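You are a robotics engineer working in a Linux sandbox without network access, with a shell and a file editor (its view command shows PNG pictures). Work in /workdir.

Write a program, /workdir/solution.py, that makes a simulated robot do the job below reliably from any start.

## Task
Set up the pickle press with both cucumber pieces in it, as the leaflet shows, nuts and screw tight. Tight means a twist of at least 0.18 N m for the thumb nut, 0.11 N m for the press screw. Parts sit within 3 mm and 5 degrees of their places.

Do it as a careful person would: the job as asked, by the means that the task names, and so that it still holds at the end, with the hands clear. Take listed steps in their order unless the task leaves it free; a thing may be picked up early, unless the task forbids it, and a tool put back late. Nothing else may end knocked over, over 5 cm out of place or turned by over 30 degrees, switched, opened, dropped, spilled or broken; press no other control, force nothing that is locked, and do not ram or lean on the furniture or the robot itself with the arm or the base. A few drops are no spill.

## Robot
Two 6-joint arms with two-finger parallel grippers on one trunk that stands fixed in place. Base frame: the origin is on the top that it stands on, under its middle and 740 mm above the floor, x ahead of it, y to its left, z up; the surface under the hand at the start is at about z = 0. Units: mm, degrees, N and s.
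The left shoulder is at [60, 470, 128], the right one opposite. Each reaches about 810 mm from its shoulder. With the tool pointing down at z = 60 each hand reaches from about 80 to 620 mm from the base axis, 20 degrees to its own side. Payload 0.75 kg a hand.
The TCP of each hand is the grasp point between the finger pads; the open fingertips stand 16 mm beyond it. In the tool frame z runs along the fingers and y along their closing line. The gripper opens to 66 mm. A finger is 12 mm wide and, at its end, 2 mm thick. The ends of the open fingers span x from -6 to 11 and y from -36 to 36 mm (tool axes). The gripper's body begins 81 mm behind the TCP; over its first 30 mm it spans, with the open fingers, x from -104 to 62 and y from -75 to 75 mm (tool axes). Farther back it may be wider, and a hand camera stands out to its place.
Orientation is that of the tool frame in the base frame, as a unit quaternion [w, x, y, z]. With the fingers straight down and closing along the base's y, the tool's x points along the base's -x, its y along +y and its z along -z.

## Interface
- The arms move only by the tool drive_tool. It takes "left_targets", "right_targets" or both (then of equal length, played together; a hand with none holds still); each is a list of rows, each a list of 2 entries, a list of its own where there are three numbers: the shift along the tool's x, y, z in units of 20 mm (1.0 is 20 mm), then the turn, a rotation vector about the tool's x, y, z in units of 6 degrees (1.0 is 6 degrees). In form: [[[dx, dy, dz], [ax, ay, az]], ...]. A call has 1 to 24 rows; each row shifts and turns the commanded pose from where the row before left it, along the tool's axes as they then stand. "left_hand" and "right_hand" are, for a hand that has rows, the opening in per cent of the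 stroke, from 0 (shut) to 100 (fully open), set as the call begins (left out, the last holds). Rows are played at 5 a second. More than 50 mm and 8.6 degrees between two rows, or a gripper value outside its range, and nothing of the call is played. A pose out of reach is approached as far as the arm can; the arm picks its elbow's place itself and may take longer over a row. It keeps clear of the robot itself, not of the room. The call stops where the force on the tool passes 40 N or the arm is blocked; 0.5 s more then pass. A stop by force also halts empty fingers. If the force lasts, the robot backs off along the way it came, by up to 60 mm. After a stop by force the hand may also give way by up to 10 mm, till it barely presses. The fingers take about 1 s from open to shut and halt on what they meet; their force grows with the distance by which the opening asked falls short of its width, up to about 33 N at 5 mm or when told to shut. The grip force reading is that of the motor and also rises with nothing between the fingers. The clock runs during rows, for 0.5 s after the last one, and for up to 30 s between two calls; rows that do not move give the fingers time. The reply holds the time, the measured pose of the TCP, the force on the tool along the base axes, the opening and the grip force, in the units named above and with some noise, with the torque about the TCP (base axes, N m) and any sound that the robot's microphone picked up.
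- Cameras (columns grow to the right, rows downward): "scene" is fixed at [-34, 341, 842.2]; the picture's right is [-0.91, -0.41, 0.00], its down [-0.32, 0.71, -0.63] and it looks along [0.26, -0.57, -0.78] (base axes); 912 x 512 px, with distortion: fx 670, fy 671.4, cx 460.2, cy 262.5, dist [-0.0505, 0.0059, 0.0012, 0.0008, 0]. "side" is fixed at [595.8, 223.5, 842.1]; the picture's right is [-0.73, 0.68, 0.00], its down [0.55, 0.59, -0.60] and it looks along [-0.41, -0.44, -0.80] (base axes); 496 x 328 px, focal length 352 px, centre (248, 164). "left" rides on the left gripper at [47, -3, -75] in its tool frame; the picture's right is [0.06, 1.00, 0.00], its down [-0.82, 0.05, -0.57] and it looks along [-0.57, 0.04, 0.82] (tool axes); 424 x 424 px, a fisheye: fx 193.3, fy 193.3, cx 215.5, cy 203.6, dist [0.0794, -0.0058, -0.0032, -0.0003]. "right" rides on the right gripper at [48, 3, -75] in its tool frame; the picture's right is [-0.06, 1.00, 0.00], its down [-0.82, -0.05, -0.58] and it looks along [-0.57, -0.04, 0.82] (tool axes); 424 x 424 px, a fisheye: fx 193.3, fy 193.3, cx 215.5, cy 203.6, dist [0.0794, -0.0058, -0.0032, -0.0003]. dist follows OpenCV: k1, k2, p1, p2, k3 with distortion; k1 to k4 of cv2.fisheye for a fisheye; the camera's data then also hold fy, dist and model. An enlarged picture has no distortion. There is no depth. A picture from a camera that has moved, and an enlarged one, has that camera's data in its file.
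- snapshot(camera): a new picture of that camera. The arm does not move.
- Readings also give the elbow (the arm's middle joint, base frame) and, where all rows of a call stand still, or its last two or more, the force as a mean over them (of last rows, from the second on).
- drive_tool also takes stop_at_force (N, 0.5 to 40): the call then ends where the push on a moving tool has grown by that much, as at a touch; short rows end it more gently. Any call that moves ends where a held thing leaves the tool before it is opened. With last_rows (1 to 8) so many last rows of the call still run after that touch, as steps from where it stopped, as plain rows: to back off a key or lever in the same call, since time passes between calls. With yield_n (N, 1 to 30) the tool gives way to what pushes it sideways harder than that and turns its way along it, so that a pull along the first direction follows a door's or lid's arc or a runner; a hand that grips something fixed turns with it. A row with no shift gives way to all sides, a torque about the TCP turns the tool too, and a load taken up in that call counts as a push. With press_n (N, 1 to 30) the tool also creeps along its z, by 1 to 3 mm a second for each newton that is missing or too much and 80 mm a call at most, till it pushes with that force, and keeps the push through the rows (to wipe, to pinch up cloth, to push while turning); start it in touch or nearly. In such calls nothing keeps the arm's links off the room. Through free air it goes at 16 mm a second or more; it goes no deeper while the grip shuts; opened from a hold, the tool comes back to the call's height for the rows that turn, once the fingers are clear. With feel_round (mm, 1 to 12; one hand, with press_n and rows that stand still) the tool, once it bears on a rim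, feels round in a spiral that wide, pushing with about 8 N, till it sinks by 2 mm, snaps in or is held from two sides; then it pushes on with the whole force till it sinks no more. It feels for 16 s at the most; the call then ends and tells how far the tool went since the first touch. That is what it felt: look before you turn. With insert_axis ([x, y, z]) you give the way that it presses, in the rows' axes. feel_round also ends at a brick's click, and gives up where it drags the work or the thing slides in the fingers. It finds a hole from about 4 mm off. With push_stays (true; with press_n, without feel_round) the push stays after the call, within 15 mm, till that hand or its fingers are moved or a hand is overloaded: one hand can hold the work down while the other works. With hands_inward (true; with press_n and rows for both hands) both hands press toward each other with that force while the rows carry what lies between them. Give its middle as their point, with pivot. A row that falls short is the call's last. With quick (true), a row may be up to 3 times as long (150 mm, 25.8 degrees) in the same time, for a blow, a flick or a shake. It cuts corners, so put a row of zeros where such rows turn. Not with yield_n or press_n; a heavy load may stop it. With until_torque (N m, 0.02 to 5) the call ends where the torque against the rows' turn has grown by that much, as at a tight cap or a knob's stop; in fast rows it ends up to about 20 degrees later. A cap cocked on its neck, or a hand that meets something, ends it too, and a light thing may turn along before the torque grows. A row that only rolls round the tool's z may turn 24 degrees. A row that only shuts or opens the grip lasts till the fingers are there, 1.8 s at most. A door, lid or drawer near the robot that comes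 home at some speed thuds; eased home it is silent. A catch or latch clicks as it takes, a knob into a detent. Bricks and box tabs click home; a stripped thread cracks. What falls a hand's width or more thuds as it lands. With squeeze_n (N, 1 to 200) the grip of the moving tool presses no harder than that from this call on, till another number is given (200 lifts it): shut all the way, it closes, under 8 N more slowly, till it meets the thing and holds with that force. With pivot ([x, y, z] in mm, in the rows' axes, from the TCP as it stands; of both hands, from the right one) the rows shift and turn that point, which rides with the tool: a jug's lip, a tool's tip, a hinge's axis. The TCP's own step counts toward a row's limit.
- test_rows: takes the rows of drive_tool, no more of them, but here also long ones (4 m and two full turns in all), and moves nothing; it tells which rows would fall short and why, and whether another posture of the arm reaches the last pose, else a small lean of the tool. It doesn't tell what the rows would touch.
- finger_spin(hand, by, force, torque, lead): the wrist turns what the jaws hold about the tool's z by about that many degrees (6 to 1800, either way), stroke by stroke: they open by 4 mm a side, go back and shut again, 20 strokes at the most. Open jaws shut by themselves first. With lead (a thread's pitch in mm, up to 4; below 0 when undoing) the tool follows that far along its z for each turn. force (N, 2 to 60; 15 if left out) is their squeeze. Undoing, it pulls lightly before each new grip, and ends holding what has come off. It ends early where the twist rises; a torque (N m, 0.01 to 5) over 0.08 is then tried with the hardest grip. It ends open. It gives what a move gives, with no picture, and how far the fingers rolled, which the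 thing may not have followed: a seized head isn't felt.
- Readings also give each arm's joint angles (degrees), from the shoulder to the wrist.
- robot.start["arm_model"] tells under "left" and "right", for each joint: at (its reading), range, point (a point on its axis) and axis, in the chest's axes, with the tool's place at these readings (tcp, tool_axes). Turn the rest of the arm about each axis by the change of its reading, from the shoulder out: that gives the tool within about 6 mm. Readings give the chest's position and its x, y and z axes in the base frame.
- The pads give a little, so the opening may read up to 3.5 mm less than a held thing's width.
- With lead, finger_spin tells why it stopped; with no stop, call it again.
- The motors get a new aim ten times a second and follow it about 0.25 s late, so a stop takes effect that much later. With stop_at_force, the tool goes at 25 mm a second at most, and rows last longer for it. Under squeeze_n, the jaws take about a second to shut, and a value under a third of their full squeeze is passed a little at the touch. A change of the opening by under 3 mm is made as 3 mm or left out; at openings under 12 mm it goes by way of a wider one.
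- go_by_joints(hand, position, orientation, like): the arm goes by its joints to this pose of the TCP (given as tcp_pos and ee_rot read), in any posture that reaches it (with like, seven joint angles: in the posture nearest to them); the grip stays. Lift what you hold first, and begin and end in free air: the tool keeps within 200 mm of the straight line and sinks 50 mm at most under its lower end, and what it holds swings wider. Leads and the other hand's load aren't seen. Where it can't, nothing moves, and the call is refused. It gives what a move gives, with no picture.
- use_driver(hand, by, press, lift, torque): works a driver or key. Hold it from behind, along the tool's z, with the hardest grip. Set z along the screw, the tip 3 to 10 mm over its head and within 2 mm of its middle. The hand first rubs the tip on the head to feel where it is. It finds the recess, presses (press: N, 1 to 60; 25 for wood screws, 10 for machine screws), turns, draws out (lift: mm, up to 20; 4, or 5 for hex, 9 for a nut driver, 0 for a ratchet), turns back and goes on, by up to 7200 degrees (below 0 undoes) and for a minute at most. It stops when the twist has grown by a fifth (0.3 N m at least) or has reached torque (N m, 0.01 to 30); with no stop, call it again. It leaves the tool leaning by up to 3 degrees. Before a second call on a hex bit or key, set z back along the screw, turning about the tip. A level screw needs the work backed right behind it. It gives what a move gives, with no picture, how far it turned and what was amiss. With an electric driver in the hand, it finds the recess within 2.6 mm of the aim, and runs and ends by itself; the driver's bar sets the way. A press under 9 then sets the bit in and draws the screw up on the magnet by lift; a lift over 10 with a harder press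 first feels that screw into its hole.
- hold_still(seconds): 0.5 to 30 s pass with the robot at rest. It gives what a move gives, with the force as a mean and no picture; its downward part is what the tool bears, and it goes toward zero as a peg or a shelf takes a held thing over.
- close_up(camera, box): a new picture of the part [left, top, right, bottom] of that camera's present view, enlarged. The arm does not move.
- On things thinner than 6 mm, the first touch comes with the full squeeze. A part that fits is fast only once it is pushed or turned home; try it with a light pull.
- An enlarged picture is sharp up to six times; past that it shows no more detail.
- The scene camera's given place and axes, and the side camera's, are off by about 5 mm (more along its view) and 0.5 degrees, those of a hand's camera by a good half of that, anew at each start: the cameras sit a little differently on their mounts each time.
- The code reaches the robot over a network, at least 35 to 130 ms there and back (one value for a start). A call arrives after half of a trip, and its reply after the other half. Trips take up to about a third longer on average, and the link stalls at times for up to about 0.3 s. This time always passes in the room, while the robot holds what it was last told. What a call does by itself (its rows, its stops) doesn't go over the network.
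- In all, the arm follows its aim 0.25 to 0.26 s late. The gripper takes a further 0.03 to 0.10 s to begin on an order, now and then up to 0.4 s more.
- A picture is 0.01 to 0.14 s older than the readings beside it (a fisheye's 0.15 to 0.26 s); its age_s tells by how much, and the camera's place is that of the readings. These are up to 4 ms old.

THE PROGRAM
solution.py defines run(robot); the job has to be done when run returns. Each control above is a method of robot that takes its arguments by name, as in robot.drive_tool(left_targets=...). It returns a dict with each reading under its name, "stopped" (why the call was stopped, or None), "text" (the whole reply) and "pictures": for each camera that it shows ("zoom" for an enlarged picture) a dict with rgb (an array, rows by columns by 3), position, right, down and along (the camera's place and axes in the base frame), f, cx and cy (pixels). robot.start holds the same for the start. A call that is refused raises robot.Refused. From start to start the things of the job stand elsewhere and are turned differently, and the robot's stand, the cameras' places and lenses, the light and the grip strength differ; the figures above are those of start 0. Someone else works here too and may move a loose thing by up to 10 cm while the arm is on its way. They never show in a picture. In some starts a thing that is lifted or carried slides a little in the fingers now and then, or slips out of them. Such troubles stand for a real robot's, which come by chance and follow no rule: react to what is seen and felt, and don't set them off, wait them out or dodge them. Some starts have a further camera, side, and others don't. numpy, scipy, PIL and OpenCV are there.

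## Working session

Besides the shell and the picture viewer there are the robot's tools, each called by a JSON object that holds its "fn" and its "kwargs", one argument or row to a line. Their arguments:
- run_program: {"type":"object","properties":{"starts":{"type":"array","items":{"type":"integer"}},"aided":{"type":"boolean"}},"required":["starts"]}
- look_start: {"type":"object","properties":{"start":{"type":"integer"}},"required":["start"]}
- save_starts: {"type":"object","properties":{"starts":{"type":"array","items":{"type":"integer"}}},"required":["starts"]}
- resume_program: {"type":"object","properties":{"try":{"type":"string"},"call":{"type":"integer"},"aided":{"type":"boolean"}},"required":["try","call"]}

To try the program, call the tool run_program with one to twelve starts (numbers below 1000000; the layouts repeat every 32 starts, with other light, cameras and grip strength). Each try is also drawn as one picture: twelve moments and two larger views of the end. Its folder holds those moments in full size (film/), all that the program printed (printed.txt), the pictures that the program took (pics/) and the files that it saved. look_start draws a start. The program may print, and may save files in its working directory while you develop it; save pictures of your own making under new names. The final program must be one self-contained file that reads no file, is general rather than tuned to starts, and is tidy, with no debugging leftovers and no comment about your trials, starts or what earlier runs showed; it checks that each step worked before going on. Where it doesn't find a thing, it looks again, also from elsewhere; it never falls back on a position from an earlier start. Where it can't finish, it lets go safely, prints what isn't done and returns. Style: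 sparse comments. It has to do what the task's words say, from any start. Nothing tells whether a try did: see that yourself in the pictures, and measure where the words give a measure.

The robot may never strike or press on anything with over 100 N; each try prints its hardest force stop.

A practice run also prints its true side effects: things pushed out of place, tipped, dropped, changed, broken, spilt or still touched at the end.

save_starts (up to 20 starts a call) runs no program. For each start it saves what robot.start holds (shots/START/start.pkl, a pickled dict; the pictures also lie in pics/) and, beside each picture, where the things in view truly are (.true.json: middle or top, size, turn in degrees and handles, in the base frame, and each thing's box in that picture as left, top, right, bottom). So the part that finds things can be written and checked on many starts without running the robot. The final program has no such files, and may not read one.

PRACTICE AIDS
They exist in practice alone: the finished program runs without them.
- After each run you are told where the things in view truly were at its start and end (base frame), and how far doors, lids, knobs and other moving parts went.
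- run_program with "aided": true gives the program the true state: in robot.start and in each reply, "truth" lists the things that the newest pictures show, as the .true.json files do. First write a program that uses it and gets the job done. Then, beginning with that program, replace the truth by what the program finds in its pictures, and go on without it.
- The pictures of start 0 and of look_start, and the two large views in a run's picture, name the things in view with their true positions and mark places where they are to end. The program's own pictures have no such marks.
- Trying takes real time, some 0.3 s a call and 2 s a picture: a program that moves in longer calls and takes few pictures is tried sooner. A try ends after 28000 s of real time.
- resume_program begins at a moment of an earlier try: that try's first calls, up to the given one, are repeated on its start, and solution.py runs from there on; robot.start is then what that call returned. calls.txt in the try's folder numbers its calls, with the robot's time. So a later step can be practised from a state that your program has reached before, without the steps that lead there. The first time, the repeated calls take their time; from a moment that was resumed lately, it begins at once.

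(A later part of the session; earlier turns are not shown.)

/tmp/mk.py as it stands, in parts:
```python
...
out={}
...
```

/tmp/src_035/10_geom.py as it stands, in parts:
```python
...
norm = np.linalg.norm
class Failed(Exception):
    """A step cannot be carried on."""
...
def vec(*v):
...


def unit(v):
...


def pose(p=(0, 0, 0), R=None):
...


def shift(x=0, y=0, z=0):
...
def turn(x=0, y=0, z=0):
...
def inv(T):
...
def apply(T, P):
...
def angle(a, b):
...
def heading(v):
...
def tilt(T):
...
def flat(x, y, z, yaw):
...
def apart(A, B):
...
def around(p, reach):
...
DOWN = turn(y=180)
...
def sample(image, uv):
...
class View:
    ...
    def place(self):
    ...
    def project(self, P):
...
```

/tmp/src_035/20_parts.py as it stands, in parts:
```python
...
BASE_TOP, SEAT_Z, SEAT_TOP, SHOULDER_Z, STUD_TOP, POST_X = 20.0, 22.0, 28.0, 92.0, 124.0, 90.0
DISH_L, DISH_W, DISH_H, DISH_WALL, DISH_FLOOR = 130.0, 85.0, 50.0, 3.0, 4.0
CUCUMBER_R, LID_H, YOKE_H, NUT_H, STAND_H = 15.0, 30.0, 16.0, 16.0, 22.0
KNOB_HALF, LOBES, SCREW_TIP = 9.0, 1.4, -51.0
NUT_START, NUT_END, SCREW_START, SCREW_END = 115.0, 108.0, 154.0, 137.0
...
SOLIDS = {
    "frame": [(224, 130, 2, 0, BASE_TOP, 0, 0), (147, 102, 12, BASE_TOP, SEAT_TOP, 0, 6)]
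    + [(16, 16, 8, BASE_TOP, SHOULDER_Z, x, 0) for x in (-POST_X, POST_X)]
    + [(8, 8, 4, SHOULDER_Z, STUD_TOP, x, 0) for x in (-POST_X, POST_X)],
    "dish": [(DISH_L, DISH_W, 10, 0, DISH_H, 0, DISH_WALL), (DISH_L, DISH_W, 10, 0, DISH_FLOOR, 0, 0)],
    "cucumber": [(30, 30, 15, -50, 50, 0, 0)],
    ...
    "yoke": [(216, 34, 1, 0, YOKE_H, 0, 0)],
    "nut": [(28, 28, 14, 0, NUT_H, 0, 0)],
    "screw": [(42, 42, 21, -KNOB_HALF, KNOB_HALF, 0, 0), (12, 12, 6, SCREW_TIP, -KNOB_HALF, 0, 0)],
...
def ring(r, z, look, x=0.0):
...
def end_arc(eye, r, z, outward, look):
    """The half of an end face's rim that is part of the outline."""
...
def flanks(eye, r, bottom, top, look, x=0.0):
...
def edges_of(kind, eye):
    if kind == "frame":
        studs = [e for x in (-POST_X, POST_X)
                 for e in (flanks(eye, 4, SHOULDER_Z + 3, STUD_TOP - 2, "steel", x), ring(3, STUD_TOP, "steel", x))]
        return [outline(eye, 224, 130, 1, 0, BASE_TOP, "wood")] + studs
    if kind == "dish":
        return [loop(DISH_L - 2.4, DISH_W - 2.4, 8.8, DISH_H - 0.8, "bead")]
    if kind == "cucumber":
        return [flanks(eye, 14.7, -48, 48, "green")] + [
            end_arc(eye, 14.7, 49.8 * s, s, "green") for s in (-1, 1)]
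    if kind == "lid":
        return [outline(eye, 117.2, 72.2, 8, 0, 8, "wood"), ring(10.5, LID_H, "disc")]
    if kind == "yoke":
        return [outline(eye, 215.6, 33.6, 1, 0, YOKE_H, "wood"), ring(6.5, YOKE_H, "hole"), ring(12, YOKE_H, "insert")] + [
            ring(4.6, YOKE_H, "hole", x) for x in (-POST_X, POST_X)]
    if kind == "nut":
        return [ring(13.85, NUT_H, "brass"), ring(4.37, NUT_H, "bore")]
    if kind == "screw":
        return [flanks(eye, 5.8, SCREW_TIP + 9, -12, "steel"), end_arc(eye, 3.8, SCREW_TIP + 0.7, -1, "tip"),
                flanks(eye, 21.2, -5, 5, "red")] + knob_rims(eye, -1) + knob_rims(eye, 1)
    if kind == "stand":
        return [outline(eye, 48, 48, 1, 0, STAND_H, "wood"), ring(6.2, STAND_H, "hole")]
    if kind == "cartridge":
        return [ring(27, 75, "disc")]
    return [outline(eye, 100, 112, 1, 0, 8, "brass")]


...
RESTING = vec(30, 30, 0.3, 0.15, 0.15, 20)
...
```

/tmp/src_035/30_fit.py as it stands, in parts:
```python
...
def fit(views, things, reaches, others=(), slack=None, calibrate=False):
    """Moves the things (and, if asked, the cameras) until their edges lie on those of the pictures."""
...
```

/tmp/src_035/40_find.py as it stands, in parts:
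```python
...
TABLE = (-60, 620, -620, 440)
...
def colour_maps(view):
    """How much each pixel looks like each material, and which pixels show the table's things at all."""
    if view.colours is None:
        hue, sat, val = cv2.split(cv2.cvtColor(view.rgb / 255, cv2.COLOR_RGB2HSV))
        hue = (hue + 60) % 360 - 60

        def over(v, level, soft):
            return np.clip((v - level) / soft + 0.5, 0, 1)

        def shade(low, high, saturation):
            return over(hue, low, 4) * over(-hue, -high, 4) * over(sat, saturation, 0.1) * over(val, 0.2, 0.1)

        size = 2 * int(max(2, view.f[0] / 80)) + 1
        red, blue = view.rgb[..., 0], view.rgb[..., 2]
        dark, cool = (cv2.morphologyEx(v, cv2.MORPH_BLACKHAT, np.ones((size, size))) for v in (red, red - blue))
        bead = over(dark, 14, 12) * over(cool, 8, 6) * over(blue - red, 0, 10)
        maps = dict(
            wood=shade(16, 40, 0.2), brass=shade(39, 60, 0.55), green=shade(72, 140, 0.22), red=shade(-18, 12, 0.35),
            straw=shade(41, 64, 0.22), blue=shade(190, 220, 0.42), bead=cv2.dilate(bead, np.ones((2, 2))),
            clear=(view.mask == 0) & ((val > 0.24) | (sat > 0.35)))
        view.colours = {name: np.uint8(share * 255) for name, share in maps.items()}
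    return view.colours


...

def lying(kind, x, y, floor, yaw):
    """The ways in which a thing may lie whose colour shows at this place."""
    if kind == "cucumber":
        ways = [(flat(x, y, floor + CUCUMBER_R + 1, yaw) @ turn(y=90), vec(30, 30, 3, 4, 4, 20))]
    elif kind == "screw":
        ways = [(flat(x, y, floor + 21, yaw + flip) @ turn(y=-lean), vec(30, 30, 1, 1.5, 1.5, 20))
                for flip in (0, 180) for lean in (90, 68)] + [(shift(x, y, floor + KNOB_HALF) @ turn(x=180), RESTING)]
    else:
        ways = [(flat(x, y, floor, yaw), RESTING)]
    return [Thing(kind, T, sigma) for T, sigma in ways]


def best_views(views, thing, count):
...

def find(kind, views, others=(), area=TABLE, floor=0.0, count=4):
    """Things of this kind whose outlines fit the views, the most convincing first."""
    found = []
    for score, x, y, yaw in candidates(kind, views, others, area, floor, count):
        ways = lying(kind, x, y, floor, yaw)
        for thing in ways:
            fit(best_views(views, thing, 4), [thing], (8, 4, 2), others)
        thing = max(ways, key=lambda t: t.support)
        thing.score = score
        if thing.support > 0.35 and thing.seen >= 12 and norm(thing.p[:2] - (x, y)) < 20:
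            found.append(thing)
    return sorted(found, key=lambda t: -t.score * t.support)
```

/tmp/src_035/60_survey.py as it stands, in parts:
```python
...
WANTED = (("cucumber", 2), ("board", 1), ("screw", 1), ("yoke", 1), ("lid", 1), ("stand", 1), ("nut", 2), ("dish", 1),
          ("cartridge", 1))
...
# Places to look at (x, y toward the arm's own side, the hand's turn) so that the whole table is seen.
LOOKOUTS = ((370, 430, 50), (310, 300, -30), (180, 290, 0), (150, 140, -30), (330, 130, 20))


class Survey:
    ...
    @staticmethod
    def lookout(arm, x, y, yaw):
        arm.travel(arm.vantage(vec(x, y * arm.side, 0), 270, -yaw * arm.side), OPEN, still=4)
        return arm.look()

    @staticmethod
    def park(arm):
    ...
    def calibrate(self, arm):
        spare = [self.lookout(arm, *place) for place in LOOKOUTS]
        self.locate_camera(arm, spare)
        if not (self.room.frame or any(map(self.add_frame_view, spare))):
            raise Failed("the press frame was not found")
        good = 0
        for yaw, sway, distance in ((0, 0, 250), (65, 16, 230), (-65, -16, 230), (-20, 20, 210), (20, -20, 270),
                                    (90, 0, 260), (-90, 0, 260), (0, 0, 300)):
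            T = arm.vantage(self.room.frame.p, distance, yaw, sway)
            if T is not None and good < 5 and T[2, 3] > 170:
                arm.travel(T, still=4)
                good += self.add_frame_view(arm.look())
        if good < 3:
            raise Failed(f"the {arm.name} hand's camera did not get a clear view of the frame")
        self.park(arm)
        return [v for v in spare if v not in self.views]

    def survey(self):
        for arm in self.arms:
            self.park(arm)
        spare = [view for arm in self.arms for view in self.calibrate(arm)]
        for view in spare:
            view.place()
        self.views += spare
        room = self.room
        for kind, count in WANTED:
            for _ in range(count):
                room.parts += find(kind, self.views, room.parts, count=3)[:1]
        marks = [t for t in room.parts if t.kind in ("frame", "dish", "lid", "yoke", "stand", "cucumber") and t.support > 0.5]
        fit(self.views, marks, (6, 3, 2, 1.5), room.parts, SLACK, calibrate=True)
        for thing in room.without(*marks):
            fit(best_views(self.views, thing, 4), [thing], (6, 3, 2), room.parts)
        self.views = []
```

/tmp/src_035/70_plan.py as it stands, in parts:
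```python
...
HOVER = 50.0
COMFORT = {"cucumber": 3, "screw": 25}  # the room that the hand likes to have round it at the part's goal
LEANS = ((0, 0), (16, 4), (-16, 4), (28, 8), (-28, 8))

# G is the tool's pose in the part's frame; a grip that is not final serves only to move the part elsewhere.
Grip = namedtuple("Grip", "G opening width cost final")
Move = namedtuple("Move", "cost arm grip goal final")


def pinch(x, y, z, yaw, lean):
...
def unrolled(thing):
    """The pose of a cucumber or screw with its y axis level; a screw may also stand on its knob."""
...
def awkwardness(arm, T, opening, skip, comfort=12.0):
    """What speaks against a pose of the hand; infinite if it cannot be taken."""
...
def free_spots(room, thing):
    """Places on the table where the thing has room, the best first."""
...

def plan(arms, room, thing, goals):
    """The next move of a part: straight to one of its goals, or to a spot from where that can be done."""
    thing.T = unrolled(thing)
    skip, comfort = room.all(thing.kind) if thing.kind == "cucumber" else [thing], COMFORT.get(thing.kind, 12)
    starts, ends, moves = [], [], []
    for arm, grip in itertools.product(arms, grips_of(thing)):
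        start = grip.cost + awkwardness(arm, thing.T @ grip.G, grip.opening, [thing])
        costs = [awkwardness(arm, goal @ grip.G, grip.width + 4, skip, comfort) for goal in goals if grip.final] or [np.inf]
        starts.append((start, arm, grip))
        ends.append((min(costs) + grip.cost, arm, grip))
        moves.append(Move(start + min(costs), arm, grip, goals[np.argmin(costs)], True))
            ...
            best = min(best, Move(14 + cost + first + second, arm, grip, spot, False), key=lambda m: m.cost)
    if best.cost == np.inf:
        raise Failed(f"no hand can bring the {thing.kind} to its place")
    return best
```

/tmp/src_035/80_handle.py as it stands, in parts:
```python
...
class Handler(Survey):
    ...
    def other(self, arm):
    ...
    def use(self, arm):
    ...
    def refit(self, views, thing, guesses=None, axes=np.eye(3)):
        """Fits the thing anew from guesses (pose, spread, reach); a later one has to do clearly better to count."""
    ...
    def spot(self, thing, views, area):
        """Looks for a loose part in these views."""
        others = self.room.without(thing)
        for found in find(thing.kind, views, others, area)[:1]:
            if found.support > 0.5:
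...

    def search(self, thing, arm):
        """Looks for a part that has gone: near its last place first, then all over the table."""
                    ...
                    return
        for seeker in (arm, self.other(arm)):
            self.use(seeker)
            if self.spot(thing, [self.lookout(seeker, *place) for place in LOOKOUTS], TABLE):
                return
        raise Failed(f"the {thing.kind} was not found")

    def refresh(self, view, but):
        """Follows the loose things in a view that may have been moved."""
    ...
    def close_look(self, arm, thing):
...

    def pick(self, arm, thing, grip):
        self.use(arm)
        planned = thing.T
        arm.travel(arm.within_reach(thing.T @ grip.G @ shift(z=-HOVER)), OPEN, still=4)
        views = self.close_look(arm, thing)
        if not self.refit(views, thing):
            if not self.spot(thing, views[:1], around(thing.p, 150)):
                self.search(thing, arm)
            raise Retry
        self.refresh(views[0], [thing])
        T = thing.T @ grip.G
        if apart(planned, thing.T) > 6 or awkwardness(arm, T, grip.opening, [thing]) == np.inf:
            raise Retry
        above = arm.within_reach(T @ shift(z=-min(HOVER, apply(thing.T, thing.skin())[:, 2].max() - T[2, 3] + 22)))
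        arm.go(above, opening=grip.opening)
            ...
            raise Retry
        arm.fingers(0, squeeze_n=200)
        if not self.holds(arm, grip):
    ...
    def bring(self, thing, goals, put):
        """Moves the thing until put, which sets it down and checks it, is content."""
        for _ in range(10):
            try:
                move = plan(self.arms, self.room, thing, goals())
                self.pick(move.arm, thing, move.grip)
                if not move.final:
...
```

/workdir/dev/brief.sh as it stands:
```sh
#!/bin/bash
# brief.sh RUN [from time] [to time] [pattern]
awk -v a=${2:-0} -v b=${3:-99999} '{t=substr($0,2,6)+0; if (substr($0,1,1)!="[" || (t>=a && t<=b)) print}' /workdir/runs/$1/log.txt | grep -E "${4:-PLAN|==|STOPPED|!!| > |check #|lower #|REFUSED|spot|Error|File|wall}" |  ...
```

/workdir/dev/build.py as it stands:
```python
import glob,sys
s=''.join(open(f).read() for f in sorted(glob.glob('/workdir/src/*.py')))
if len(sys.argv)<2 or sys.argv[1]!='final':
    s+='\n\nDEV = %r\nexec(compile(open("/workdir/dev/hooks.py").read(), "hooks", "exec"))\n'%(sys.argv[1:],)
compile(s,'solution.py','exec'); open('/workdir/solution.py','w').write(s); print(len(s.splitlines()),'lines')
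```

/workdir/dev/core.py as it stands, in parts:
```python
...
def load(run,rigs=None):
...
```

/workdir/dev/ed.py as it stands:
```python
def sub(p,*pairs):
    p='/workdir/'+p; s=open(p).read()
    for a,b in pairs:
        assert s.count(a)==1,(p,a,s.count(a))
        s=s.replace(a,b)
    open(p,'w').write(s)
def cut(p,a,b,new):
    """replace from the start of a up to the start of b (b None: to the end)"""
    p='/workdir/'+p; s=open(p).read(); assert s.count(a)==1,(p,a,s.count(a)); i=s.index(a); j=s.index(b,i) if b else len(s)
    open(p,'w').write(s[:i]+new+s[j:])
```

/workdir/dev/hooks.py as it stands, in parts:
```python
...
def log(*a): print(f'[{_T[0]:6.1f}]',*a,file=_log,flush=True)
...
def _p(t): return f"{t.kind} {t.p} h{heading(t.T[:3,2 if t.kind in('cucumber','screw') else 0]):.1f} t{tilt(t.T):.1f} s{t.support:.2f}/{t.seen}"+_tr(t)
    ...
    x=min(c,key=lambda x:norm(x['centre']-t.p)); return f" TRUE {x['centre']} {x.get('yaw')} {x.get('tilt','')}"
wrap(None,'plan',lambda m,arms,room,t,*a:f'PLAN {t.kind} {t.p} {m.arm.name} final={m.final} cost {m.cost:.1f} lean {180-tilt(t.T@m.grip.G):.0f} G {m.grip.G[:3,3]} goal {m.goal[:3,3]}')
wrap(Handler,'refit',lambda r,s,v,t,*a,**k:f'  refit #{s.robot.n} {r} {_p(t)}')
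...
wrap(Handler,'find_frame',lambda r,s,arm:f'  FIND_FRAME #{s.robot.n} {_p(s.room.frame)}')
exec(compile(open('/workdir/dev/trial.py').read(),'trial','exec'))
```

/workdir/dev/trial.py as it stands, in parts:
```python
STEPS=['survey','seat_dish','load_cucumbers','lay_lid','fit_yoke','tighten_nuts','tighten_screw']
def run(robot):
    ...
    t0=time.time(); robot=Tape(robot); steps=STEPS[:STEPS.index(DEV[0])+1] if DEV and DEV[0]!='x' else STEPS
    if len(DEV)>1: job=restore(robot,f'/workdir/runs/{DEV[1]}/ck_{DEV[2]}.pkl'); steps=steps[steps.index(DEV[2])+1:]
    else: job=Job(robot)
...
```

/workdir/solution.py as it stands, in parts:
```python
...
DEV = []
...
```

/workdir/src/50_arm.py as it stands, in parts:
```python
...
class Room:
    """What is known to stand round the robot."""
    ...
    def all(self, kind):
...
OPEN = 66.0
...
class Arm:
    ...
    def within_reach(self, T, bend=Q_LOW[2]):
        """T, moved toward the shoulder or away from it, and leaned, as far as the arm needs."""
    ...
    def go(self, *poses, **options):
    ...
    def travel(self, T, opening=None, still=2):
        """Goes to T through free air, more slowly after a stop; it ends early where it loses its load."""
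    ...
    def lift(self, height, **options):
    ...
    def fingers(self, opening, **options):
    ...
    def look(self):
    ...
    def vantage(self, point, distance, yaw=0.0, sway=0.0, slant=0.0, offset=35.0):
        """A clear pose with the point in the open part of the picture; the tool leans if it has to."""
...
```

```bash
cd /workdir && PYTHONPATH=dev python3 - <<'E'
from ed import *
sub('src/20_parts.py',
('CUCUMBER_R, LID_H, YOKE_H, NUT_H, STAND_H = 15.0, 30.0, 16.0, 16.0, 22.0','CUCUMBER_R, LID_H, YOKE_H, NUT_H, HUB_H, STAND_H = 15.0, 30.0, 16.0, 16.0, 4.0, 22.0'),
('"nut": [(28, 28, 14, 0, NUT_H, 0, 0)],','"nut": [(28, 28, 14, HUB_H, NUT_H, 0, 0), (17, 17, 8.5, 0, HUB_H, 0, 0)],'),
('''        return [ring(13.85, NUT_H, "brass"), ring(4.37, NUT_H, "bore")]
''','''        rise = unit(eye - (0, 0, NUT_H / 2))[2]
        if abs(rise) > 0.55:
            return [ring(13.85, NUT_H if rise > 0 else HUB_H, "brass"), ring(4.37, NUT_H if rise > 0 else 0.8, "bore")]
        return [flanks(eye, 13.5, HUB_H + 1, NUT_H - 1, "brass"), flanks(eye, 8.5, 0.5, HUB_H - 1, "brass")] + [
            end_arc(eye, r, z, way, "brass") for r, z, way in ((13.7, NUT_H, 1), (13.7, HUB_H, -1), (8.5, 0, -1))]
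'''))
sub('src/40_find.py',
('over(dark, 14, 12) * over(cool, 8, 6) * over(blue - red, 0, 10)','over(dark, 12, 12) * over(cool, 5, 6) * over(blue - red, -10, 10)'),
('''def lying(kind, x, y, floor, yaw):
    """The ways in which a thing may lie whose colour shows at this place."""
    if kind == "cucumber":''','''def lying(kind, x, y, floor, yaw, fallen):
    """The ways in which a thing may lie whose colour shows at this place."""
    if kind == "nut" and fallen:
        ways = [(flat(x, y, floor, yaw), RESTING)] + [
            (flat(x, y, floor + 13, way) @ turn(y=90) @ shift(z=-9), RESTING) for way in range(0, 360, 30)]
    elif kind == "cucumber":'''),
('def find(kind, views, others=(), area=TABLE, floor=0.0, count=4):','def find(kind, views, others=(), area=TABLE, floor=0.0, count=4, fallen=False):'),
('''        ways = lying(kind, x, y, floor, yaw)
        for thing in ways:
            fit(best_views(views, thing, 4), [thing], (8, 4, 2), others)
''','''        ways = lying(kind, x, y, floor, yaw, fallen)
        for thing in ways:
            fit(best_views(views, thing, 4), [thing], (8, 4, 2), others)
            if kind == "nut" and thing.support > 0.75:
                break
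'''),
('''    return sorted(found, key=lambda t: -t.score * t.support)
''','''    return sorted(found, key=lambda t: -t.score * t.support)


def right_way(view, nut):
    """The pose of a nut that lies flat, turned over if need be: only its underside shows the round hub."""
    middle = apply(nut.T, (0, 0, NUT_H / 2))
    if 45 < tilt(nut.T) < 135 or unit(view.origin - middle)[2] < 0.75:
        return nut.T
    r, a = np.mgrid[6.3:10.5:0.3, 0:2 * np.pi:0.036]
    face = sample(view.rgb, view.project(middle + np.dstack([r * np.cos(a), r * np.sin(a), 0 * r + NUT_H / 2])))
    hub = np.abs(np.diff(face, axis=0)).mean() > 1.35 * np.abs(np.diff(face, axis=1)).mean()
    return nut.T if hub == (tilt(nut.T) > 90) else nut.T @ shift(z=NUT_H) @ turn(x=180)
'''))
sub('src/60_survey.py',
('''LOOKOUTS = ((370, 430, 50), (310, 300, -30), (180, 290, 0), (150, 140, -30), (330, 130, 20))
''','''LOOKOUTS = ((370, 430, 50), (310, 300, -30), (180, 290, 0), (150, 140, -30), (330, 130, 20))
MORE_LOOKOUTS = ((260, 420, -40), (470, 330, 0), (480, 170, -40), (430, 40, 30), (270, 30, -40), (260, 190, 60), (90, 220, 40))
'''),
('''    def lookout(arm, x, y, yaw):
        arm.travel(arm.vantage(vec(x, y * arm.side, 0), 270, -yaw * arm.side), OPEN, still=4)
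        return arm.look()
''','''    def look_round(arm, lookouts):
        views = []
        for x, y, yaw in lookouts:
            T = arm.vantage(vec(x, y * arm.side, 0), 270, -yaw * arm.side)
            if T is not None:
                arm.travel(T, OPEN, still=4)
                views.append(arm.look())
        return views
'''),
('spare = [self.lookout(arm, *place) for place in LOOKOUTS]','spare = self.look_round(arm, LOOKOUTS)'),
('''    def survey(self):
''','''    def identify(self):
        """Adds the things that the views show; returns the kinds that the job needs and still lacks."""
        room = self.room
        for kind, count in WANTED:
            for _ in range(count - len(room.all(kind))):
                room.parts += find(kind, self.views, room.parts, count=3)[:1]
        return [kind for kind, count in WANTED if len(room.all(kind)) < count and kind not in BYSTANDERS]

    def survey(self):
'''),
('''        room = self.room
        for kind, count in WANTED:
            for _ in range(count):
                room.parts += find(kind, self.views, room.parts, count=3)[:1]
        marks =''','''        room, lacking = self.room, self.identify()
        for arm in self.arms:
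            if lacking:
                self.views += self.look_round(arm, MORE_LOOKOUTS)
                self.park(arm)
                lacking = self.identify()
        if lacking:
            raise Failed(f"the {lacking[0]} was not found")
        marks ='''),
('''SLACK =''','''BYSTANDERS = ("board", "stand", "cartridge")
SLACK ='''))
sub('src/70_plan.py',
('''LEANS = ((0, 0), (16, 4), (-16, 4), (28, 8), (-28, 8))
''','''LEANS = ((0, 0), (16, 4), (-16, 4), (28, 8), (-28, 8))
TIPPING = ((40, -50, 0), (-50, 40, 12), (0, 0, 25), (20, 20, 30), (-20, -20, 30))  # first lean, last lean, cost
'''),
('''def plan(arms, room, thing, goals):
    """The next move of a part: straight to one of its goals, or to a spot from where that can be done."""
    thing.T = unrolled(thing)
''','''def tipping(arms, room, nut):
    """A quarter turn of an overturned nut toward upright, or a move to where there is room for that."""
    flipped, spots, moves = tilt(nut.T) > 135, free_spots(room, nut), []
    middle = apply(nut.T, (0, 0, 6 if flipped else 10))
    yaws = range(0, 360, 20) if flipped else heading(nut.T[:3, 2]) + vec(0, 180)

    def hand(x, y, z, yaw, lean):
        return flat(x, y, z, yaw) @ DOWN @ turn(y=lean) @ shift(-3.5, 0, -12)

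    for arm in arms:
        near = [(cost, *T[:2, 3]) for cost, T in spots if 250 < norm(T[:2, 3] - arm.shoulder[:2]) < 580][:20]
        ends = [(cost + sum(awkwardness(arm, hand(x, y, 10, way, lean), 46, [nut]) for lean in TIPPING[0][:2]), x, y, way)
                for cost, x, y in near for way in range(0, 360, 30)]
        for (cost, x, y, way), yaw, (first, last, more) in itertools.product(sorted(ends)[:1], yaws, TIPPING):
            G = inv(nut.T) @ hand(*middle, yaw, first)
            goal = hand(x, y, 0, way, last) @ inv(G)
            if tilt(goal) < tilt(nut.T) + 45:
                goal = shift(z=-apply(goal, nut.skin())[:, 2].min()) @ goal
                moves.append(Move(cost + more + awkwardness(arm, nut.T @ G, 46, [nut]), arm, Grip(G, 46, 28, 0, False), goal, False))
    return min(moves, key=lambda m: m.cost, default=NO_MOVE)


def plan(arms, room, thing, goals):
    """The next move of a part: straight to one of its goals, or to a spot from where that can be done."""
    if thing.kind == "nut" and tilt(thing.T) > 45:
        return tipping(arms, room, thing)
    thing.T = unrolled(thing)
'''),
('''Move = namedtuple("Move", "cost arm grip goal final")
''','''Move = namedtuple("Move", "cost arm grip goal final")
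NO_MOVE = Move(np.inf, None, None, None, False)
'''),
('''    if best.cost == np.inf:
        raise Failed(f"no hand can bring the {thing.kind} to its place")
    return best
''','''    return best


def dragging(arms, room, thing):
    """An arm, its pose with the fingertips on top of a part that is hemmed in, and the shift that frees the part most."""
    skin = apply(thing.T, thing.skin())
    balls, top = np.column_stack([skin, np.zeros(len(skin))]), skin[:, 2].max()

    def freedom(way):
        gaps = room.gaps(balls + np.outer((0, 0.15, 0.4, 0.7, 1), np.r_[way, 0])[:, None], [thing]).min(0)
        return min(gaps[-1], 30) + 5 * min(0, gaps.min() - gaps[0])

    way = max((apply(turn(z=a), (length, 0, 0)) for length in (25, 45) for a in range(0, 360, 15)), key=freedom)
    poses = [flat(*thing.p[:2], top, yaw) @ DOWN @ shift(-4, 0, -16) for yaw in range(0, 360, 15)]
    cost, arm, T = min(((awkwardness(arm, T, 20, [thing]) + awkwardness(arm, pose(way) @ T, 20, [thing]), arm, T)
                        for arm in arms for T in poses), key=lambda o: o[0])
    if cost == np.inf:
        raise Failed(f"no hand can get at the {thing.kind}")
    return arm, inv(thing.T) @ T, pose(way)
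'''))
sub('src/80_handle.py',
('find(thing.kind, views, others, area)[:1]','find(thing.kind, views, others, area, fallen=True)[:1]'),
('''        for seeker in (arm, self.other(arm)):
            self.use(seeker)
            if self.spot(thing, [self.lookout(seeker, *place) for place in LOOKOUTS], TABLE):
''','''        for lookouts, seeker in itertools.product((LOOKOUTS, MORE_LOOKOUTS), (arm, self.other(arm))):
            self.use(seeker)
            if self.spot(thing, self.look_round(seeker, lookouts), TABLE):
'''),
('''    def pick(self, arm, thing, grip):
        self.use(arm)
        planned = thing.T
        arm.travel(arm.within_reach(thing.T @ grip.G @ shift(z=-HOVER)), OPEN, still=4)
        views = self.close_look(arm, thing)
        if not self.refit(views, thing):
            if not self.spot(thing, views[:1], around(thing.p, 150)):
                self.search(thing, arm)
            raise Retry
        self.refresh(views[0], [thing])
        T = thing.T @ grip.G
        if apart(planned, thing.T) > 6 or awkwardness(arm, T, grip.opening, [thing]) == np.inf:
            raise Retry
''','''    def approach(self, arm, thing, G):
        """Looks at a part from just short of the hand's pose on it, and returns that pose."""
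        self.use(arm)
        planned = thing.T
        arm.travel(arm.within_reach(thing.T @ G @ shift(z=-HOVER)), OPEN, still=4)
        views = self.close_look(arm, thing)
        if not self.refit(views, thing):
            if not self.spot(thing, views[:1], around(thing.p, 150)):
                self.search(thing, arm)
            raise Retry
        self.refresh(views[0], [thing])
        if thing.kind == "nut":
            thing.T = right_way(views[1], thing)
        if apart(planned, thing.T) > 6 or angle(planned[:3, 2], thing.T[:3, 2]) > 45:
            raise Retry
        return thing.T @ G

    def drag(self, thing):
        """Where no grip has room, the fingertips bear on the part and draw it into the open."""
        arm, G, way = dragging(self.arms, self.room, thing)
        T = self.approach(arm, thing, G)
        arm.go(shift(z=12) @ T, opening=20)
        arm.go(shift(z=-12) @ T, way @ shift(z=-12) @ T, pace=8, learn=False)
        arm.lift(HOVER, learn=False)
        thing.T = way @ thing.T

    def pick(self, arm, thing, grip):
        T = self.approach(arm, thing, grip.G)
        if awkwardness(arm, T, grip.opening, [thing]) == np.inf:
            raise Retry
'''),
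('arm.fingers(0, squeeze_n=200)','arm.fingers(0, squeeze_n=10 if thing.kind == "nut" else 200)'),
('''        for _ in range(10):
            try:
                move = plan(self.arms, self.room, thing, goals())
''','''        for _ in range(16):
            try:
                move = plan(self.arms, self.room, thing, goals())
                if move.cost == np.inf:
                    self.drag(thing)
                    continue
'''))
sub('dev/hooks.py',("lean {180-tilt(t.T@m.grip.G):.0f} G {m.grip.G[:3,3]} goal {m.goal[:3,3]}')","lean {180-tilt(t.T@m.grip.G):.0f} G {m.grip.G[:3,3]} goal {m.goal[:3,3]} tilt {tilt(t.T):.0f}>{tilt(m.goal):.0f}' if m.arm else 'PLAN none')\nwrap(Handler,'drag',lambda r,s,t:f'  DRAG #{s.robot.n} {_p(t)}')"))
E
cat > /tmp/d.py <<'E'
import sys,os; sys.path.insert(0,'/workdir/dev')
from core import *
new=lambda c,d:(lambda o:(vars(o).update(d),o)[1])(c.__new__(c))
def job_of(run,ck):
    st=pickle.load(open(f'/workdir/runs/{run}/ck_{ck}.pkl','rb')); room=Room(); room.parts=[new(Thing,dict(d,solids=SOLIDS[d['kind']])) for d in st['parts']]; room.frame=room.all('frame')[0]; arms=[]
    for d in st['arms']:
        a=new(Arm,dict(d,failures=[])); a.rig=new(Rig,d['rig']); a.room=room; arms.append(a)
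    return room,arms
rng=np.random.default_rng(0)
for s in (77,79,81,83):
    room,arms=job_of(f'035_start{s}','fit_yoke'); nut=room.all('nut')[0]; p0=nut.p.copy()
    goals=[room.frame.T @ flat(POST_X * s, 0, NUT_START, yaw) for s in (-1,1) for yaw in range(0, 360, 45)]
    for k in range(5):
        while True:
            p=p0+np.r_[rng.normal(0,70,2),0]
            if room.gaps(np.array([[*p[:2],8,14]]),[nut]).min()>1: break
        nut.T=flat(p[0],p[1],16,0)@turn(x=180) if k%2==0 else flat(p[0],p[1],13,rng.uniform(0,360))@turn(y=90)@shift(z=-9); out=[]
        for i in range(5):
            t=time.time(); m=plan(arms,room,nut,goals)
            if m.cost==np.inf: out.append('NONE'); break
            out.append(f'{m.arm.name[0]} c{m.cost:.0f} lean{180-tilt(nut.T@m.grip.G):.0f} t{tilt(m.goal):.0f} {m.goal[:3,3].round()} {time.time()-t:.1f}s'); nut.T=m.goal
            if m.final: break
        print(s,p[:2].round(),' | '.join(out))
E
python3 /tmp/d.py
```

```text
77 [ 231. -315.] r c3 lean40 t90 [ 275. -347.   14.] 3.1s | r c2 lean40 t0 [ 280. -350.    0.] 3.3s | r c0 lean0 t0 [ 347. -161.  115.] 4.6s
77 [ 267. -298.] r c3 lean40 t0 [ 305. -325.    0.] 3.5s | r c0 lean0 t0 [ 347. -161.  115.] 4.4s
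77 [ 288. -355.] r c2 lean40 t90 [ 300. -372.   14.] 2.1s | r c2 lean40 t0 [ 305. -375.    0.] 1.9s | r c0 lean0 t0 [ 347. -161.  115.] 2.6s
77 [ 133. -349.] r c16 lean40 t0 [ 130. -225.    0.] 2.2s | r c0 lean0 t0 [ 347. -161.  115.] 3.4s
77 [  59. -321.] r c3 lean40 t90 [ 133. -230.   14.] 2.1s | r c2 lean40 t0 [ 130. -225.    0.] 2.3s | r c0 lean0 t0 [ 347. -161.  115.] 3.1s
79 [  80. -115.] r c3 lean40 t90 [ 125. -103.   14.] 2.8s | r c2 lean40 t0 [ 130. -100.    0.] 2.9s | r c0 lean0 t0 [ 346. -155.  115.] 3.4s
79 [130. -86.] r c9 lean40 t0 [ 130. -100.    0.] 3.2s | l c0 lean0 t0 [343.  25. 115.] 4.4s
79 [241. -73.] r c3 lean40 t90 [183. -80.  14.] 3.6s | r c2 lean40 t0 [180. -75.   0.] 3.2s | l c0 lean0 t0 [343.  25. 115.] 4.4s
79 [ 263. -110.] NONE
79 [231. -57.] r c3 lean40 t90 [183. -55.  14.] 3.7s | r c2 lean40 t0 [180. -50.   0.] 2.8s | l c0 lean0 t0 [343.  25. 115.] 4.6s
81 [ 111. -164.] r c2 lean40 t90 [ 135. -178.   14.] 2.9s | r c2 lean40 t0 [ 155. -175.    0.] 2.8s | r c0 lean0 t0 [350. -33. 115.] 3.0s
81 [131. -84.] r c7 lean40 t0 [155. -75.   0.] 2.6s | r c0 lean0 t0 [ 347. -213.  115.] 3.5s
81 [ 148. -111.] r c2 lean40 t90 [158. -80.  14.] 3.3s | r c2 lean40 t0 [155. -75.   0.] 2.3s | r c0 lean0 t0 [350. -33. 115.] 2.3s
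81 [201. -85.] r c2 lean40 t0 [ 180. -100.    0.] 2.5s | r c0 lean0 t0 [ 347. -213.  115.] 3.0s
81 [ 117. -109.] r c2 lean40 t90 [ 125. -103.   14.] 3.4s | r c2 lean40 t0 [ 130. -100.    0.] 3.0s | r c0 lean0 t0 [ 347. -213.  115.] 3.6s
83 [ 164. -257.] r c2 lean40 t90 [ 125. -228.   14.] 2.5s | r c2 lean40 t0 [ 130. -225.    0.] 2.8s | r c0 lean0 t0 [ 340. -163.  115.] 4.0s
83 [ 347. -309.] r c3 lean40 t0 [ 330. -350.    0.] 2.9s | r c0 lean0 t0 [ 340. -163.  115.] 3.5s
83 [ 390. -237.] r c4 lean40 t90 [ 327. -355.   14.] 1.8s | r c2 lean40 t0 [ 330. -350.    0.] 2.4s | r c0 lean0 t0 [ 340. -163.  115.] 3.2s
83 [ 345. -338.] r c28 lean0 t90 [ 325. -359.   14.] 2.3s | r c2 lean40 t0 [ 330. -350.    0.] 2.1s | r c0 lean0 t0 [ 340. -163.  115.] 2.5s
83 [ 252. -317.] r c3 lean40 t90 [ 302. -355.   14.] 3.2s | r c2 lean40 t0 [ 305. -350.    0.] 3.0s | r c0 lean0 t0 [ 340. -163.  115.] 2.5s
```

```bash
cd /workdir && PYTHONPATH=dev python3 - <<'E'
from ed import *
sub('dev/trial.py',("""    if len(DEV)>1: job=""","""    if len(DEV)>3:
        def far(o):
            st=pickle.load(open(f'/workdir/runs/{o[0]}/ck_{o[1]}.pkl','rb'))['arms']
            return sum(norm(vec(*d['reply'][d['name']+'_tcp_pos'])-robot.start[d['name']+'_tcp_pos']) for d in st)
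        DEV[1:]=min(zip(DEV[1::2],DEV[2::2]),key=far); log('resumed',DEV); steps=STEPS[:min(7,STEPS.index(DEV[2])+2)] if DEV[0]=='survey' else steps
    if len(DEV)>1: job="""),("steps=steps[steps.index(DEV[2])+1:]","steps=steps[STEPS.index(DEV[2])+1:]"))
E
for r in 78 84 85; do grep -h "== checkpoint" runs/035_start$r/log.txt | tail -2; done; python3 dev/build.py survey 035_start79 fit_yoke 035_start81 fit_yoke 035_start84 lay_lid 035_start78 tighten_nuts 035_start85 tighten_nuts
```

```text
[ 302.0] == checkpoint fit_yoke call 182
[ 658.9] == checkpoint tighten_nuts call 425
[ 279.2] == checkpoint load_cucumbers call 151
[ 323.4] == checkpoint lay_lid call 180
[ 686.0] == checkpoint tighten_nuts call 441
[ 855.5] == checkpoint tighten_screw call 549
1875 lines
```

{"fn": "resume_program", "kwargs": {
  "try": "035_start79",
  "call": 182,
  "aided": true
}}

```text
start 79: the program ran to its end; ended at 715 s after 258 calls; force stops 0; side effects: press nut0 is still touched; picture: runs/036_start79/film.png
truly, at the start (base frame, mm): enamel dish middle [389.0, 186.0, 25.0], turned -94.0 degrees; cucumber piece middle [107.0, 119.0, 15.0], turned -88.0 degrees; cucumber piece middle [317.0, 166.0, 15.0], turned -78.0 degrees; drop lid middle [365.0, -263.0, 15.0], turned -87.0 degrees; yoke bar middle [245.0, -52.0, 8.0], turned -90.0 degrees; thumb nut middle [168.0, -66.0, 8.0], turned -74.0 degrees; thumb nut middle [99.0, -282.0, 8.0], turned 149.0 degrees; press screw middle [339.0, -407.0, 21.0], turned 142.0 degrees; bamboo board middle [225.0, 137.0, 5.0], turned -72.0 degrees; screw stand middle [250.0, -248.0, 11.0], turned -90.0 degrees; press frame middle [345.0, -70.0, 62.0], turned -90.0 degrees; new cartridge middle [285.0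, 350.0, 38.0], turned 90.0 degrees; leaflet middle [567.0, -19.0, 133.0], turned -89.0 degrees; lock knob middle [305.0, 520.0, 159.0], turned -90.0 degrees; sealing collar middle [305.0, 520.0, 116.0], turned -90.0 degrees; filter housing middle [305.0, 520.0, 87.0], turned 90.0 degrees
truly, at the end (base frame, mm): enamel dish middle [357.0, -60.0, 47.0], turned -94.0 degrees; cucumber piece middle [343.0, -60.0, 41.0], turned -94.0 degrees; cucumber piece middle [375.0, -65.0, 41.0], turned -94.0 degrees; drop lid middle [358.0, -60.0, 71.0], turned -94.0 degrees; yoke bar middle [356.0, -59.0, 100.0], turned -94.0 degrees; thumb nut middle [362.0, 30.0, 116.0], turned 77.0 degrees; thumb nut middle [99.0, -282.0, 8.0], turned 149.0 degrees; press screw middle [339.0, -407.0, 21.0], turned 142.0 degrees; press frame middle [356.0, -60.0, 62.0], turned -94.0 degrees; leaflet middle [567.0, -19.0, 133.0], turned -89.0 degrees; bamboo board middle [225.0, 137.0, 5.0], turned -72.0 degrees; screw stand middle [250.0, -248.0, 11.0], turned -90.0 degrees; new cartridge middle [285.0, 350.0, 38.0], turned 90.0 degrees
```

{"fn": "resume_program", "kwargs": {
  "try": "035_start84",
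  "call": 180,
  "aided": true
}}

```text
start 84: the program ran to its end; ended at 401 s after 42 calls; force stops 0; side effects: none; picture: runs/037_start84/film.png
truly, at the start (base frame, mm): enamel dish middle [437.0, 248.0, 25.0], turned -13.0 degrees; cucumber piece middle [187.0, 299.0, 15.0], turned 11.0 degrees; cucumber piece middle [119.0, 61.0, 15.0], turned -92.0 degrees; drop lid middle [422.0, -342.0, 15.0], turned -3.0 degrees; yoke bar middle [277.0, -32.0, 8.0], turned -82.0 degrees; thumb nut middle [198.0, -341.0, 8.0], turned -154.0 degrees; thumb nut middle [151.0, -250.0, 8.0], turned 76.0 degrees; press screw middle [148.0, -46.0, 21.0], turned 166.0 degrees; bamboo board middle [252.0, 169.0, 5.0], turned -52.0 degrees; new cartridge middle [335.0, 350.0, 38.0], turned 90.0 degrees; screw stand middle [300.0, -248.0, 11.0], turned -90.0 degrees; press frame middle [395.0, -70.0, 62.0], turned -90.0 degrees; leaflet middle [602.0, -59.0, 133.0], turned -89.0 degrees; lock knob middle [355.0, 520.0, 159.0], turned -90.0 degrees; sealing collar middle [355.0, 520.0, 116.0], turned -90.0 degrees; filter housing middle [355.0, 520.0, 87.0], turned 90.0 degrees
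truly, at the end (base frame, mm): enamel dish middle [364.0, -55.0, 47.0], turned -75.0 degrees; cucumber piece middle [385.0, -41.0, 41.0], turned -75.0 degrees; cucumber piece middle [340.0, -59.0, 41.0], turned -75.0 degrees; drop lid middle [365.0, -54.0, 72.0], turned 104.0 degrees; yoke bar middle [365.0, -54.0, 100.0], turned -75.0 degrees; thumb nut middle [198.0, -341.0, 8.0], turned -154.0 degrees; thumb nut middle [151.0, -250.0, 8.0], turned 76.0 degrees; press screw middle [148.0, -46.0, 21.0], turned 166.0 degrees; sealing collar middle [355.0, 520.0, 116.0], turned -90.0 degrees; filter housing middle [355.0, 520.0, 87.0], turned 90.0 degrees; new cartridge middle [335.0, 350.0, 38.0], turned 90.0 degrees; stained cartridge middle [355.0, 520.0, 70.0], turned 90.0 degrees; screw stand middle [300.0, -248.0, 11.0], turned -90.0 degrees; bamboo board middle [252.0, 169.0, 5.0], turned -52.0 degrees; leaflet middle [613.0, 550.0, 133.0], turned -90.0 degrees; steel tray middle [335.0, 710.0, 14.0], turned -90.0 degrees
```

{"fn": "resume_program", "kwargs": {
  "try": "035_start78",
  "call": 425,
  "aided": true
}}

```text
start 78: the program ran to its end; ended at 855 s after 127 calls; force stops 0; side effects: none; picture: runs/038_start78/film.png
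truly, at the start (base frame, mm): enamel dish middle [389.0, 214.0, 25.0], turned 67.0 degrees; cucumber piece middle [122.0, -57.0, 15.0], turned -87.0 degrees; cucumber piece middle [197.0, 142.0, 21.0], turned -101.0 degrees; drop lid middle [120.0, -284.0, 15.0], turned 98.0 degrees; yoke bar middle [382.0, -320.0, 8.0], turned 89.0 degrees; thumb nut middle [327.0, -243.0, 8.0], turned 162.0 degrees; thumb nut middle [221.0, 44.0, 8.0], turned -33.0 degrees; press screw middle [276.0, -354.0, 21.0], turned 114.0 degrees; press frame middle [345.0, -70.0, 62.0], turned -90.0 degrees; screw stand middle [250.0, -248.0, 11.0], turned -90.0 degrees; leaflet middle [564.0, -70.0, 133.0], turned -90.0 degrees; bamboo board middle [167.0, 148.0, 5.0], turned -101.0 degrees; new cartridge middle [285.0, 350.0, 38.0], turned 90.0 degrees; lock knob middle [305.0, 520.0, 159.0], turned -90.0 degrees; sealing collar middle [305.0, 520.0, 116.0], turned -90.0 degrees; filter housing middle [305.0, 520.0, 87.0], turned 90.0 degrees
truly, at the end (base frame, mm): enamel dish middle [346.0, -66.0, 47.0], turned 87.0 degrees; cucumber piece middle [363.0, -67.0, 41.0], turned -93.0 degrees; cucumber piece middle [326.0, -65.0, 41.0], turned -92.0 degrees; drop lid middle [345.0, -66.0, 71.0], turned 87.0 degrees; yoke bar middle [345.0, -66.0, 100.0], turned 86.0 degrees; thumb nut middle [340.0, -155.0, 116.0], turned 80.0 degrees; thumb nut middle [351.0, 24.0, 116.0], turned -61.0 degrees; press screw middle [345.0, -66.0, 117.0], turned -58.0 degrees; lock knob middle [305.0, 520.0, 159.0], turned -90.0 degrees; sealing collar middle [305.0, 520.0, 116.0], turned -90.0 degrees; filter housing middle [305.0, 520.0, 87.0], turned 90.0 degrees; stained cartridge middle [305.0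, 520.0, 70.0], turned 90.0 degrees; new cartridge middle [285.0, 350.0, 38.0], turned 90.0 degrees; press frame middle [345.0, -65.0, 62.0], turned -93.0 degrees; bamboo board middle [167.0, 148.0, 5.0], turned -101.0 degrees; screw stand middle [250.0, -248.0, 11.0], turned -90.0 degrees
```

```bash
cd /workdir; dev/brief.sh 036_start79 0 9999 "PLAN|spot|STOPPED|inspect|picked|==|!!|TIGHT|check|lower|stroke" | grep -v "the torque\|stopped in row . (.* hand): the twist" | cut -c1-190 | head -70; dev/brief.sh 037_start84 0 9999 "PLAN|DRAG|spot|STOPPED|refit|==|!!"; dev/brief.sh 038_start78 0 9999 "stroke|TIGHT|FIND"; python3 dev/moves.py 036_start79 038_start78
```

```text
[307.3] PLAN nut [167.61 -63.69 -0.23] left final=True cost 0.1 lean 0 G [1. -1.73 21. ] goal [342.72 24.88 114.54] tilt 0>0
[330.3] picked #192 w 26.4 off [2.8 0. 1.79 -0.01 -0.02 -0.06]
[333.8] STOPPED drive_tool stopped in row 6 (left hand): the held thing left the tool; the commanded pose is now the measured one
[339.2] spot #198 True nut [51.33 -103.56 -0. ] h3.0 t0.0 s0.99/79 TRUE [50.0, -105.0, 8.0] -70.0 180
[339.2] !! inspect Retry 1481
[339.2] PLAN nut [51.33 -103.56 -0. ] right final=True cost 1.5 lean 0 G [1.88 -0.68 21. ] goal [346.06 -155.09 114.66] tilt 0>0
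[352.0] !! pick Retry 1431
[352.0] PLAN nut [47.95 -104.28 16. ] right final=False cost 2.9 lean 40 G [9.98 -2.89 -0.94] goal [124.8 -103. 13.98] tilt 180>90
[364.5] picked #209 w 27.6 off [0.05 0.03 -2.66 -0.17 -0.18 0.09]
[372.1] inspect #214 w 27.6 off [-0.19 0.21 -2.52 -0.05 0.09 0.31] nut [121.7 -105.59 36.37] h-56.4 t91.1 s0.66/42 TRUE [130.0, -104.0, 36.0] -61.0 91
[375.6] lower #216 [-0.59 -1.66 -2.07 -1. 0.48 -0.11] F [-0.8 -7. 9.4]
[378.4] PLAN nut [124.8 -103. 13.98] right final=False cost 2.2 lean 40 G [6.67 -1.93 20.39] goal [130. -100. 0.] tilt 90>0
[397.3] !! pick Retry 1454
[397.3] PLAN nut [126.15 -106.54 13.92] left final=False cost 7.0 lean 40 G [6.67 -1.93 20.39] goal [155. 0. 0.] tilt 90>0
[421.7] picked #240 w 27.6 off [1. -0.18 -1.57 0.63 0.06 0.11]
[431.2] inspect #245 w 27.6 off [-4.24 -1.11 13.45 1.78 1.47 -1.52] nut [144.64 -3.52 11.92] h76.5 t3.7 s0.76/53 TRUE [155.0, 9.0, 26.0] 149.0 2
[435.2] lower #247 [-2.24 2.63 -3.9 1.2 0.05 -0.08] F [-0.1 0.9 1.4]
[438.0] PLAN nut [155. 0. 0.] right final=True cost 0.1 lean 0 G [2. 0. 21.] goal [346.06 -155.09 114.66] tilt 0>0
[451.9] spot #254 True nut [160.71 16.13 0.01] h0.8 t0.0 s0.76/53 TRUE [163.0, 15.0, 8.0] 148.0 0
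[451.9] !! pick Retry 1426
[451.9] PLAN nut [160.71 16.13 0.01] left final=True cost 0.2 lean 0 G [1. -1.73 21. ] goal [342.72 24.88 114.54] tilt 0>0
[474.5] picked #263 w 26.6 off [-1.89 -0.06 -1.81 0.17 -1.04 0.13]
[480.0] inspect #267 w 26.6 off [-1.72 -0.15 -1.57 0.16 -0.27 0.13] nut [352.56 9.07 140.77] h1.1 t1.9 s0.82/51 TRUE [354.0, 3.0, 150.0] 151.0 3
[499.5] inspect #276 w 26.4 off [-0.95 -0.21 -0.01 0.2 2.93 0.12] nut [365.33 10.47 141.56] h-2.9 t0.3 s0.87/54 TRUE [368.0, 3.0, 149.0] 151.0 2
[512.0] lower #285 [-0.96 1.14 1. 0.48 1.35 -0.23] F [1.1 0.2 8.1]
[516.6] check #290 [0.1 0.68 -0.44 0.01 0. -0. ]
[541.7] check #309 [0.21 -0.43 0.7 0.01 0. -0. ]
[556.7] check #323 [0.22 -0.36 0.61 0.01 0.01 -0. ]
[575.6] check #341 [0.28 -0.45 0.87 0.01 0. -0. ]
[593.8] check #358 [0.34 -0.67 0.58 0.01 0. 0. ]
[606.1] stroke False [357.08 28.87 135.64] q5 162 M 0.0 w 27.2 F [0.4 -1.6 4.2]
[619.5] stroke False [357.54 29.11 134.31] q5 162 M 0.07 w 27.2 F [-0.6 0.5 1. ]
[629.1] stroke False [356.88 31.8 131.1 ] q5 161 M 0.05 w 27.2 F [0.3 -2.8 3.1]
[640.6] stroke False [357.48 31.51 130.28] q5 161 M 0.05 w 27.2 F [-3.5 4.7 -0.3]
[655.0] check #398 [0.38 -0.38 0.67 0.01 0.01 -0. ]
[668.3] stroke False [358.34 32.43 130.42] q5 161 M 0.06 w 27.2 F [-4.2 5.7 -0.4]
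[681.1] stroke False [357.78 35.04 124.7 ] q5 162 M 0.05 w 26.4 F [-3.9 5.5 0.4]
[701.9] stroke True [356.3 35.3 126.22] q5 116 M -0.1 w 26.4 F [2.5 -2.3 1.3]
[714.9] TIGHTEN #440 True q5 10 M 0.34 lag 1.54 w 25.8
[323.4] PLAN yoke [277.83 -32.57 0.01] right final=True cost inf lean 0 G [-45. 0. 19.] goal [365.08 -54.46 92.41] tilt 0>0
[336.3] refit #185 False yoke [277.83 -32.57 0.01] h98.0 t0.1 s0.90/2816 TRUE [269.0, -34.0, 8.0] -77.0 0
[336.3] spot #185 True yoke [270.94 -35.48 0.36] h103.2 t0.0 s0.90/2816 TRUE [269.0, -34.0, 8.0] -77.0 0
[336.3] !! drag Retry 1426
[336.3] PLAN yoke [270.94 -35.48 0.36] right final=True cost inf lean 0 G [-45. 0. 19.] goal [365.08 -54.46 92.41] tilt 0>0
[350.4] refit #190 True yoke [270.29 -34.1 0.48] h103.1 t0.0 s0.78/273 TRUE [269.0, -34.0, 8.0] -77.0 0
[357.1] DRAG #193 yoke [238.47 -65.92 0.48] h103.1 t0.0 s0.78/273 TRUE [244.0, -66.0, 8.0] -77.0 0
[357.1] PLAN yoke [238.47 -65.92 0.48] right final=True cost 1.7 lean 0 G [20. 0. 19.] goal [365.08 -54.46 92.41] tilt 0>0
[361.8] refit #196 True yoke [246.12 -66.23 0.75] h103.0 t0.1 s1.00/343 TRUE [244.0, -66.0, 8.0] -77.0 0
[361.8] !! pick Retry 1431
[361.8] PLAN yoke [246.12 -66.23 0.75] right final=True cost 1.1 lean 0 G [20. 0. 19.] goal [365.08 -54.46 92.41] tilt 0>0
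[364.7] refit #199 True yoke [246.07 -66.29 0.91] h103.0 t0.2 s1.00/337 TRUE [244.0, -66.0, 8.0] -77.0 0
[374.1] refit #206 True yoke [363.32 -53.22 151.8 ] h104.7 t0.1 s0.81/211 TRUE [362.0, -53.0, 159.0] -75.0 0
[374.1] refit #206 True frame [365.43 -54.73 -0.07] h104.7 t0.3 s0.88/101 TRUE [364.0, -55.0, 62.0] -75.0 0
[394.7] refit #220 True frame [365.51 -54.63 -0.02] h104.7 t0.3 s0.97/170 TRUE [364.0, -55.0, 62.0] -75.0 0
[394.7] refit #220 True yoke [366.52 -53.78 92.13] h104.7 t0.4 s0.69/232 TRUE [365.0, -54.0, 100.0] -75.0 0
[396.2] == checkpoint fit_yoke call 221
[704.4] FIND_FRAME #451 frame [339.07 -65.84 -0.55] h86.3 t0.3 s0.97/180 TRUE [346.0, -65.0, 62.0] -93.0 0
[726.5] stroke False [338.5 -68.17 158.38] q5 161 M 0.05 w 40.7 F [-3.3 -4.9 2.3]
[756.6] stroke False [339.18 -65.21 156.2 ] q5 161 M 0.06 w 41.1 F [-0.2 -2.6 0.7]
[771.3] stroke False [338.97 -66.81 153.47] q5 161 M -0.02 w 40.9 F [-1.9 -3.7 4.7]
[785.3] stroke False [338.73 -68.26 149.47] q5 162 M 0.03 w 40.0 F [-1.5 -3. 6.4]
[810.1] stroke True [338.95 -66.11 148.82] q5 -19 M -0.19 w 40.9 F [0.1 0.9 3.8]
[821.6] TIGHTEN #537 True q5 9 M 0.53 lag 2.15 w 39.6
036_start79 #0 t307.3 [345 -70 -90] #46 t397.3 [352 -67 -94] #230 t681.1 [355 -61 -94]
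038_start78 #0 t658.9 [345 -65 -94]
```

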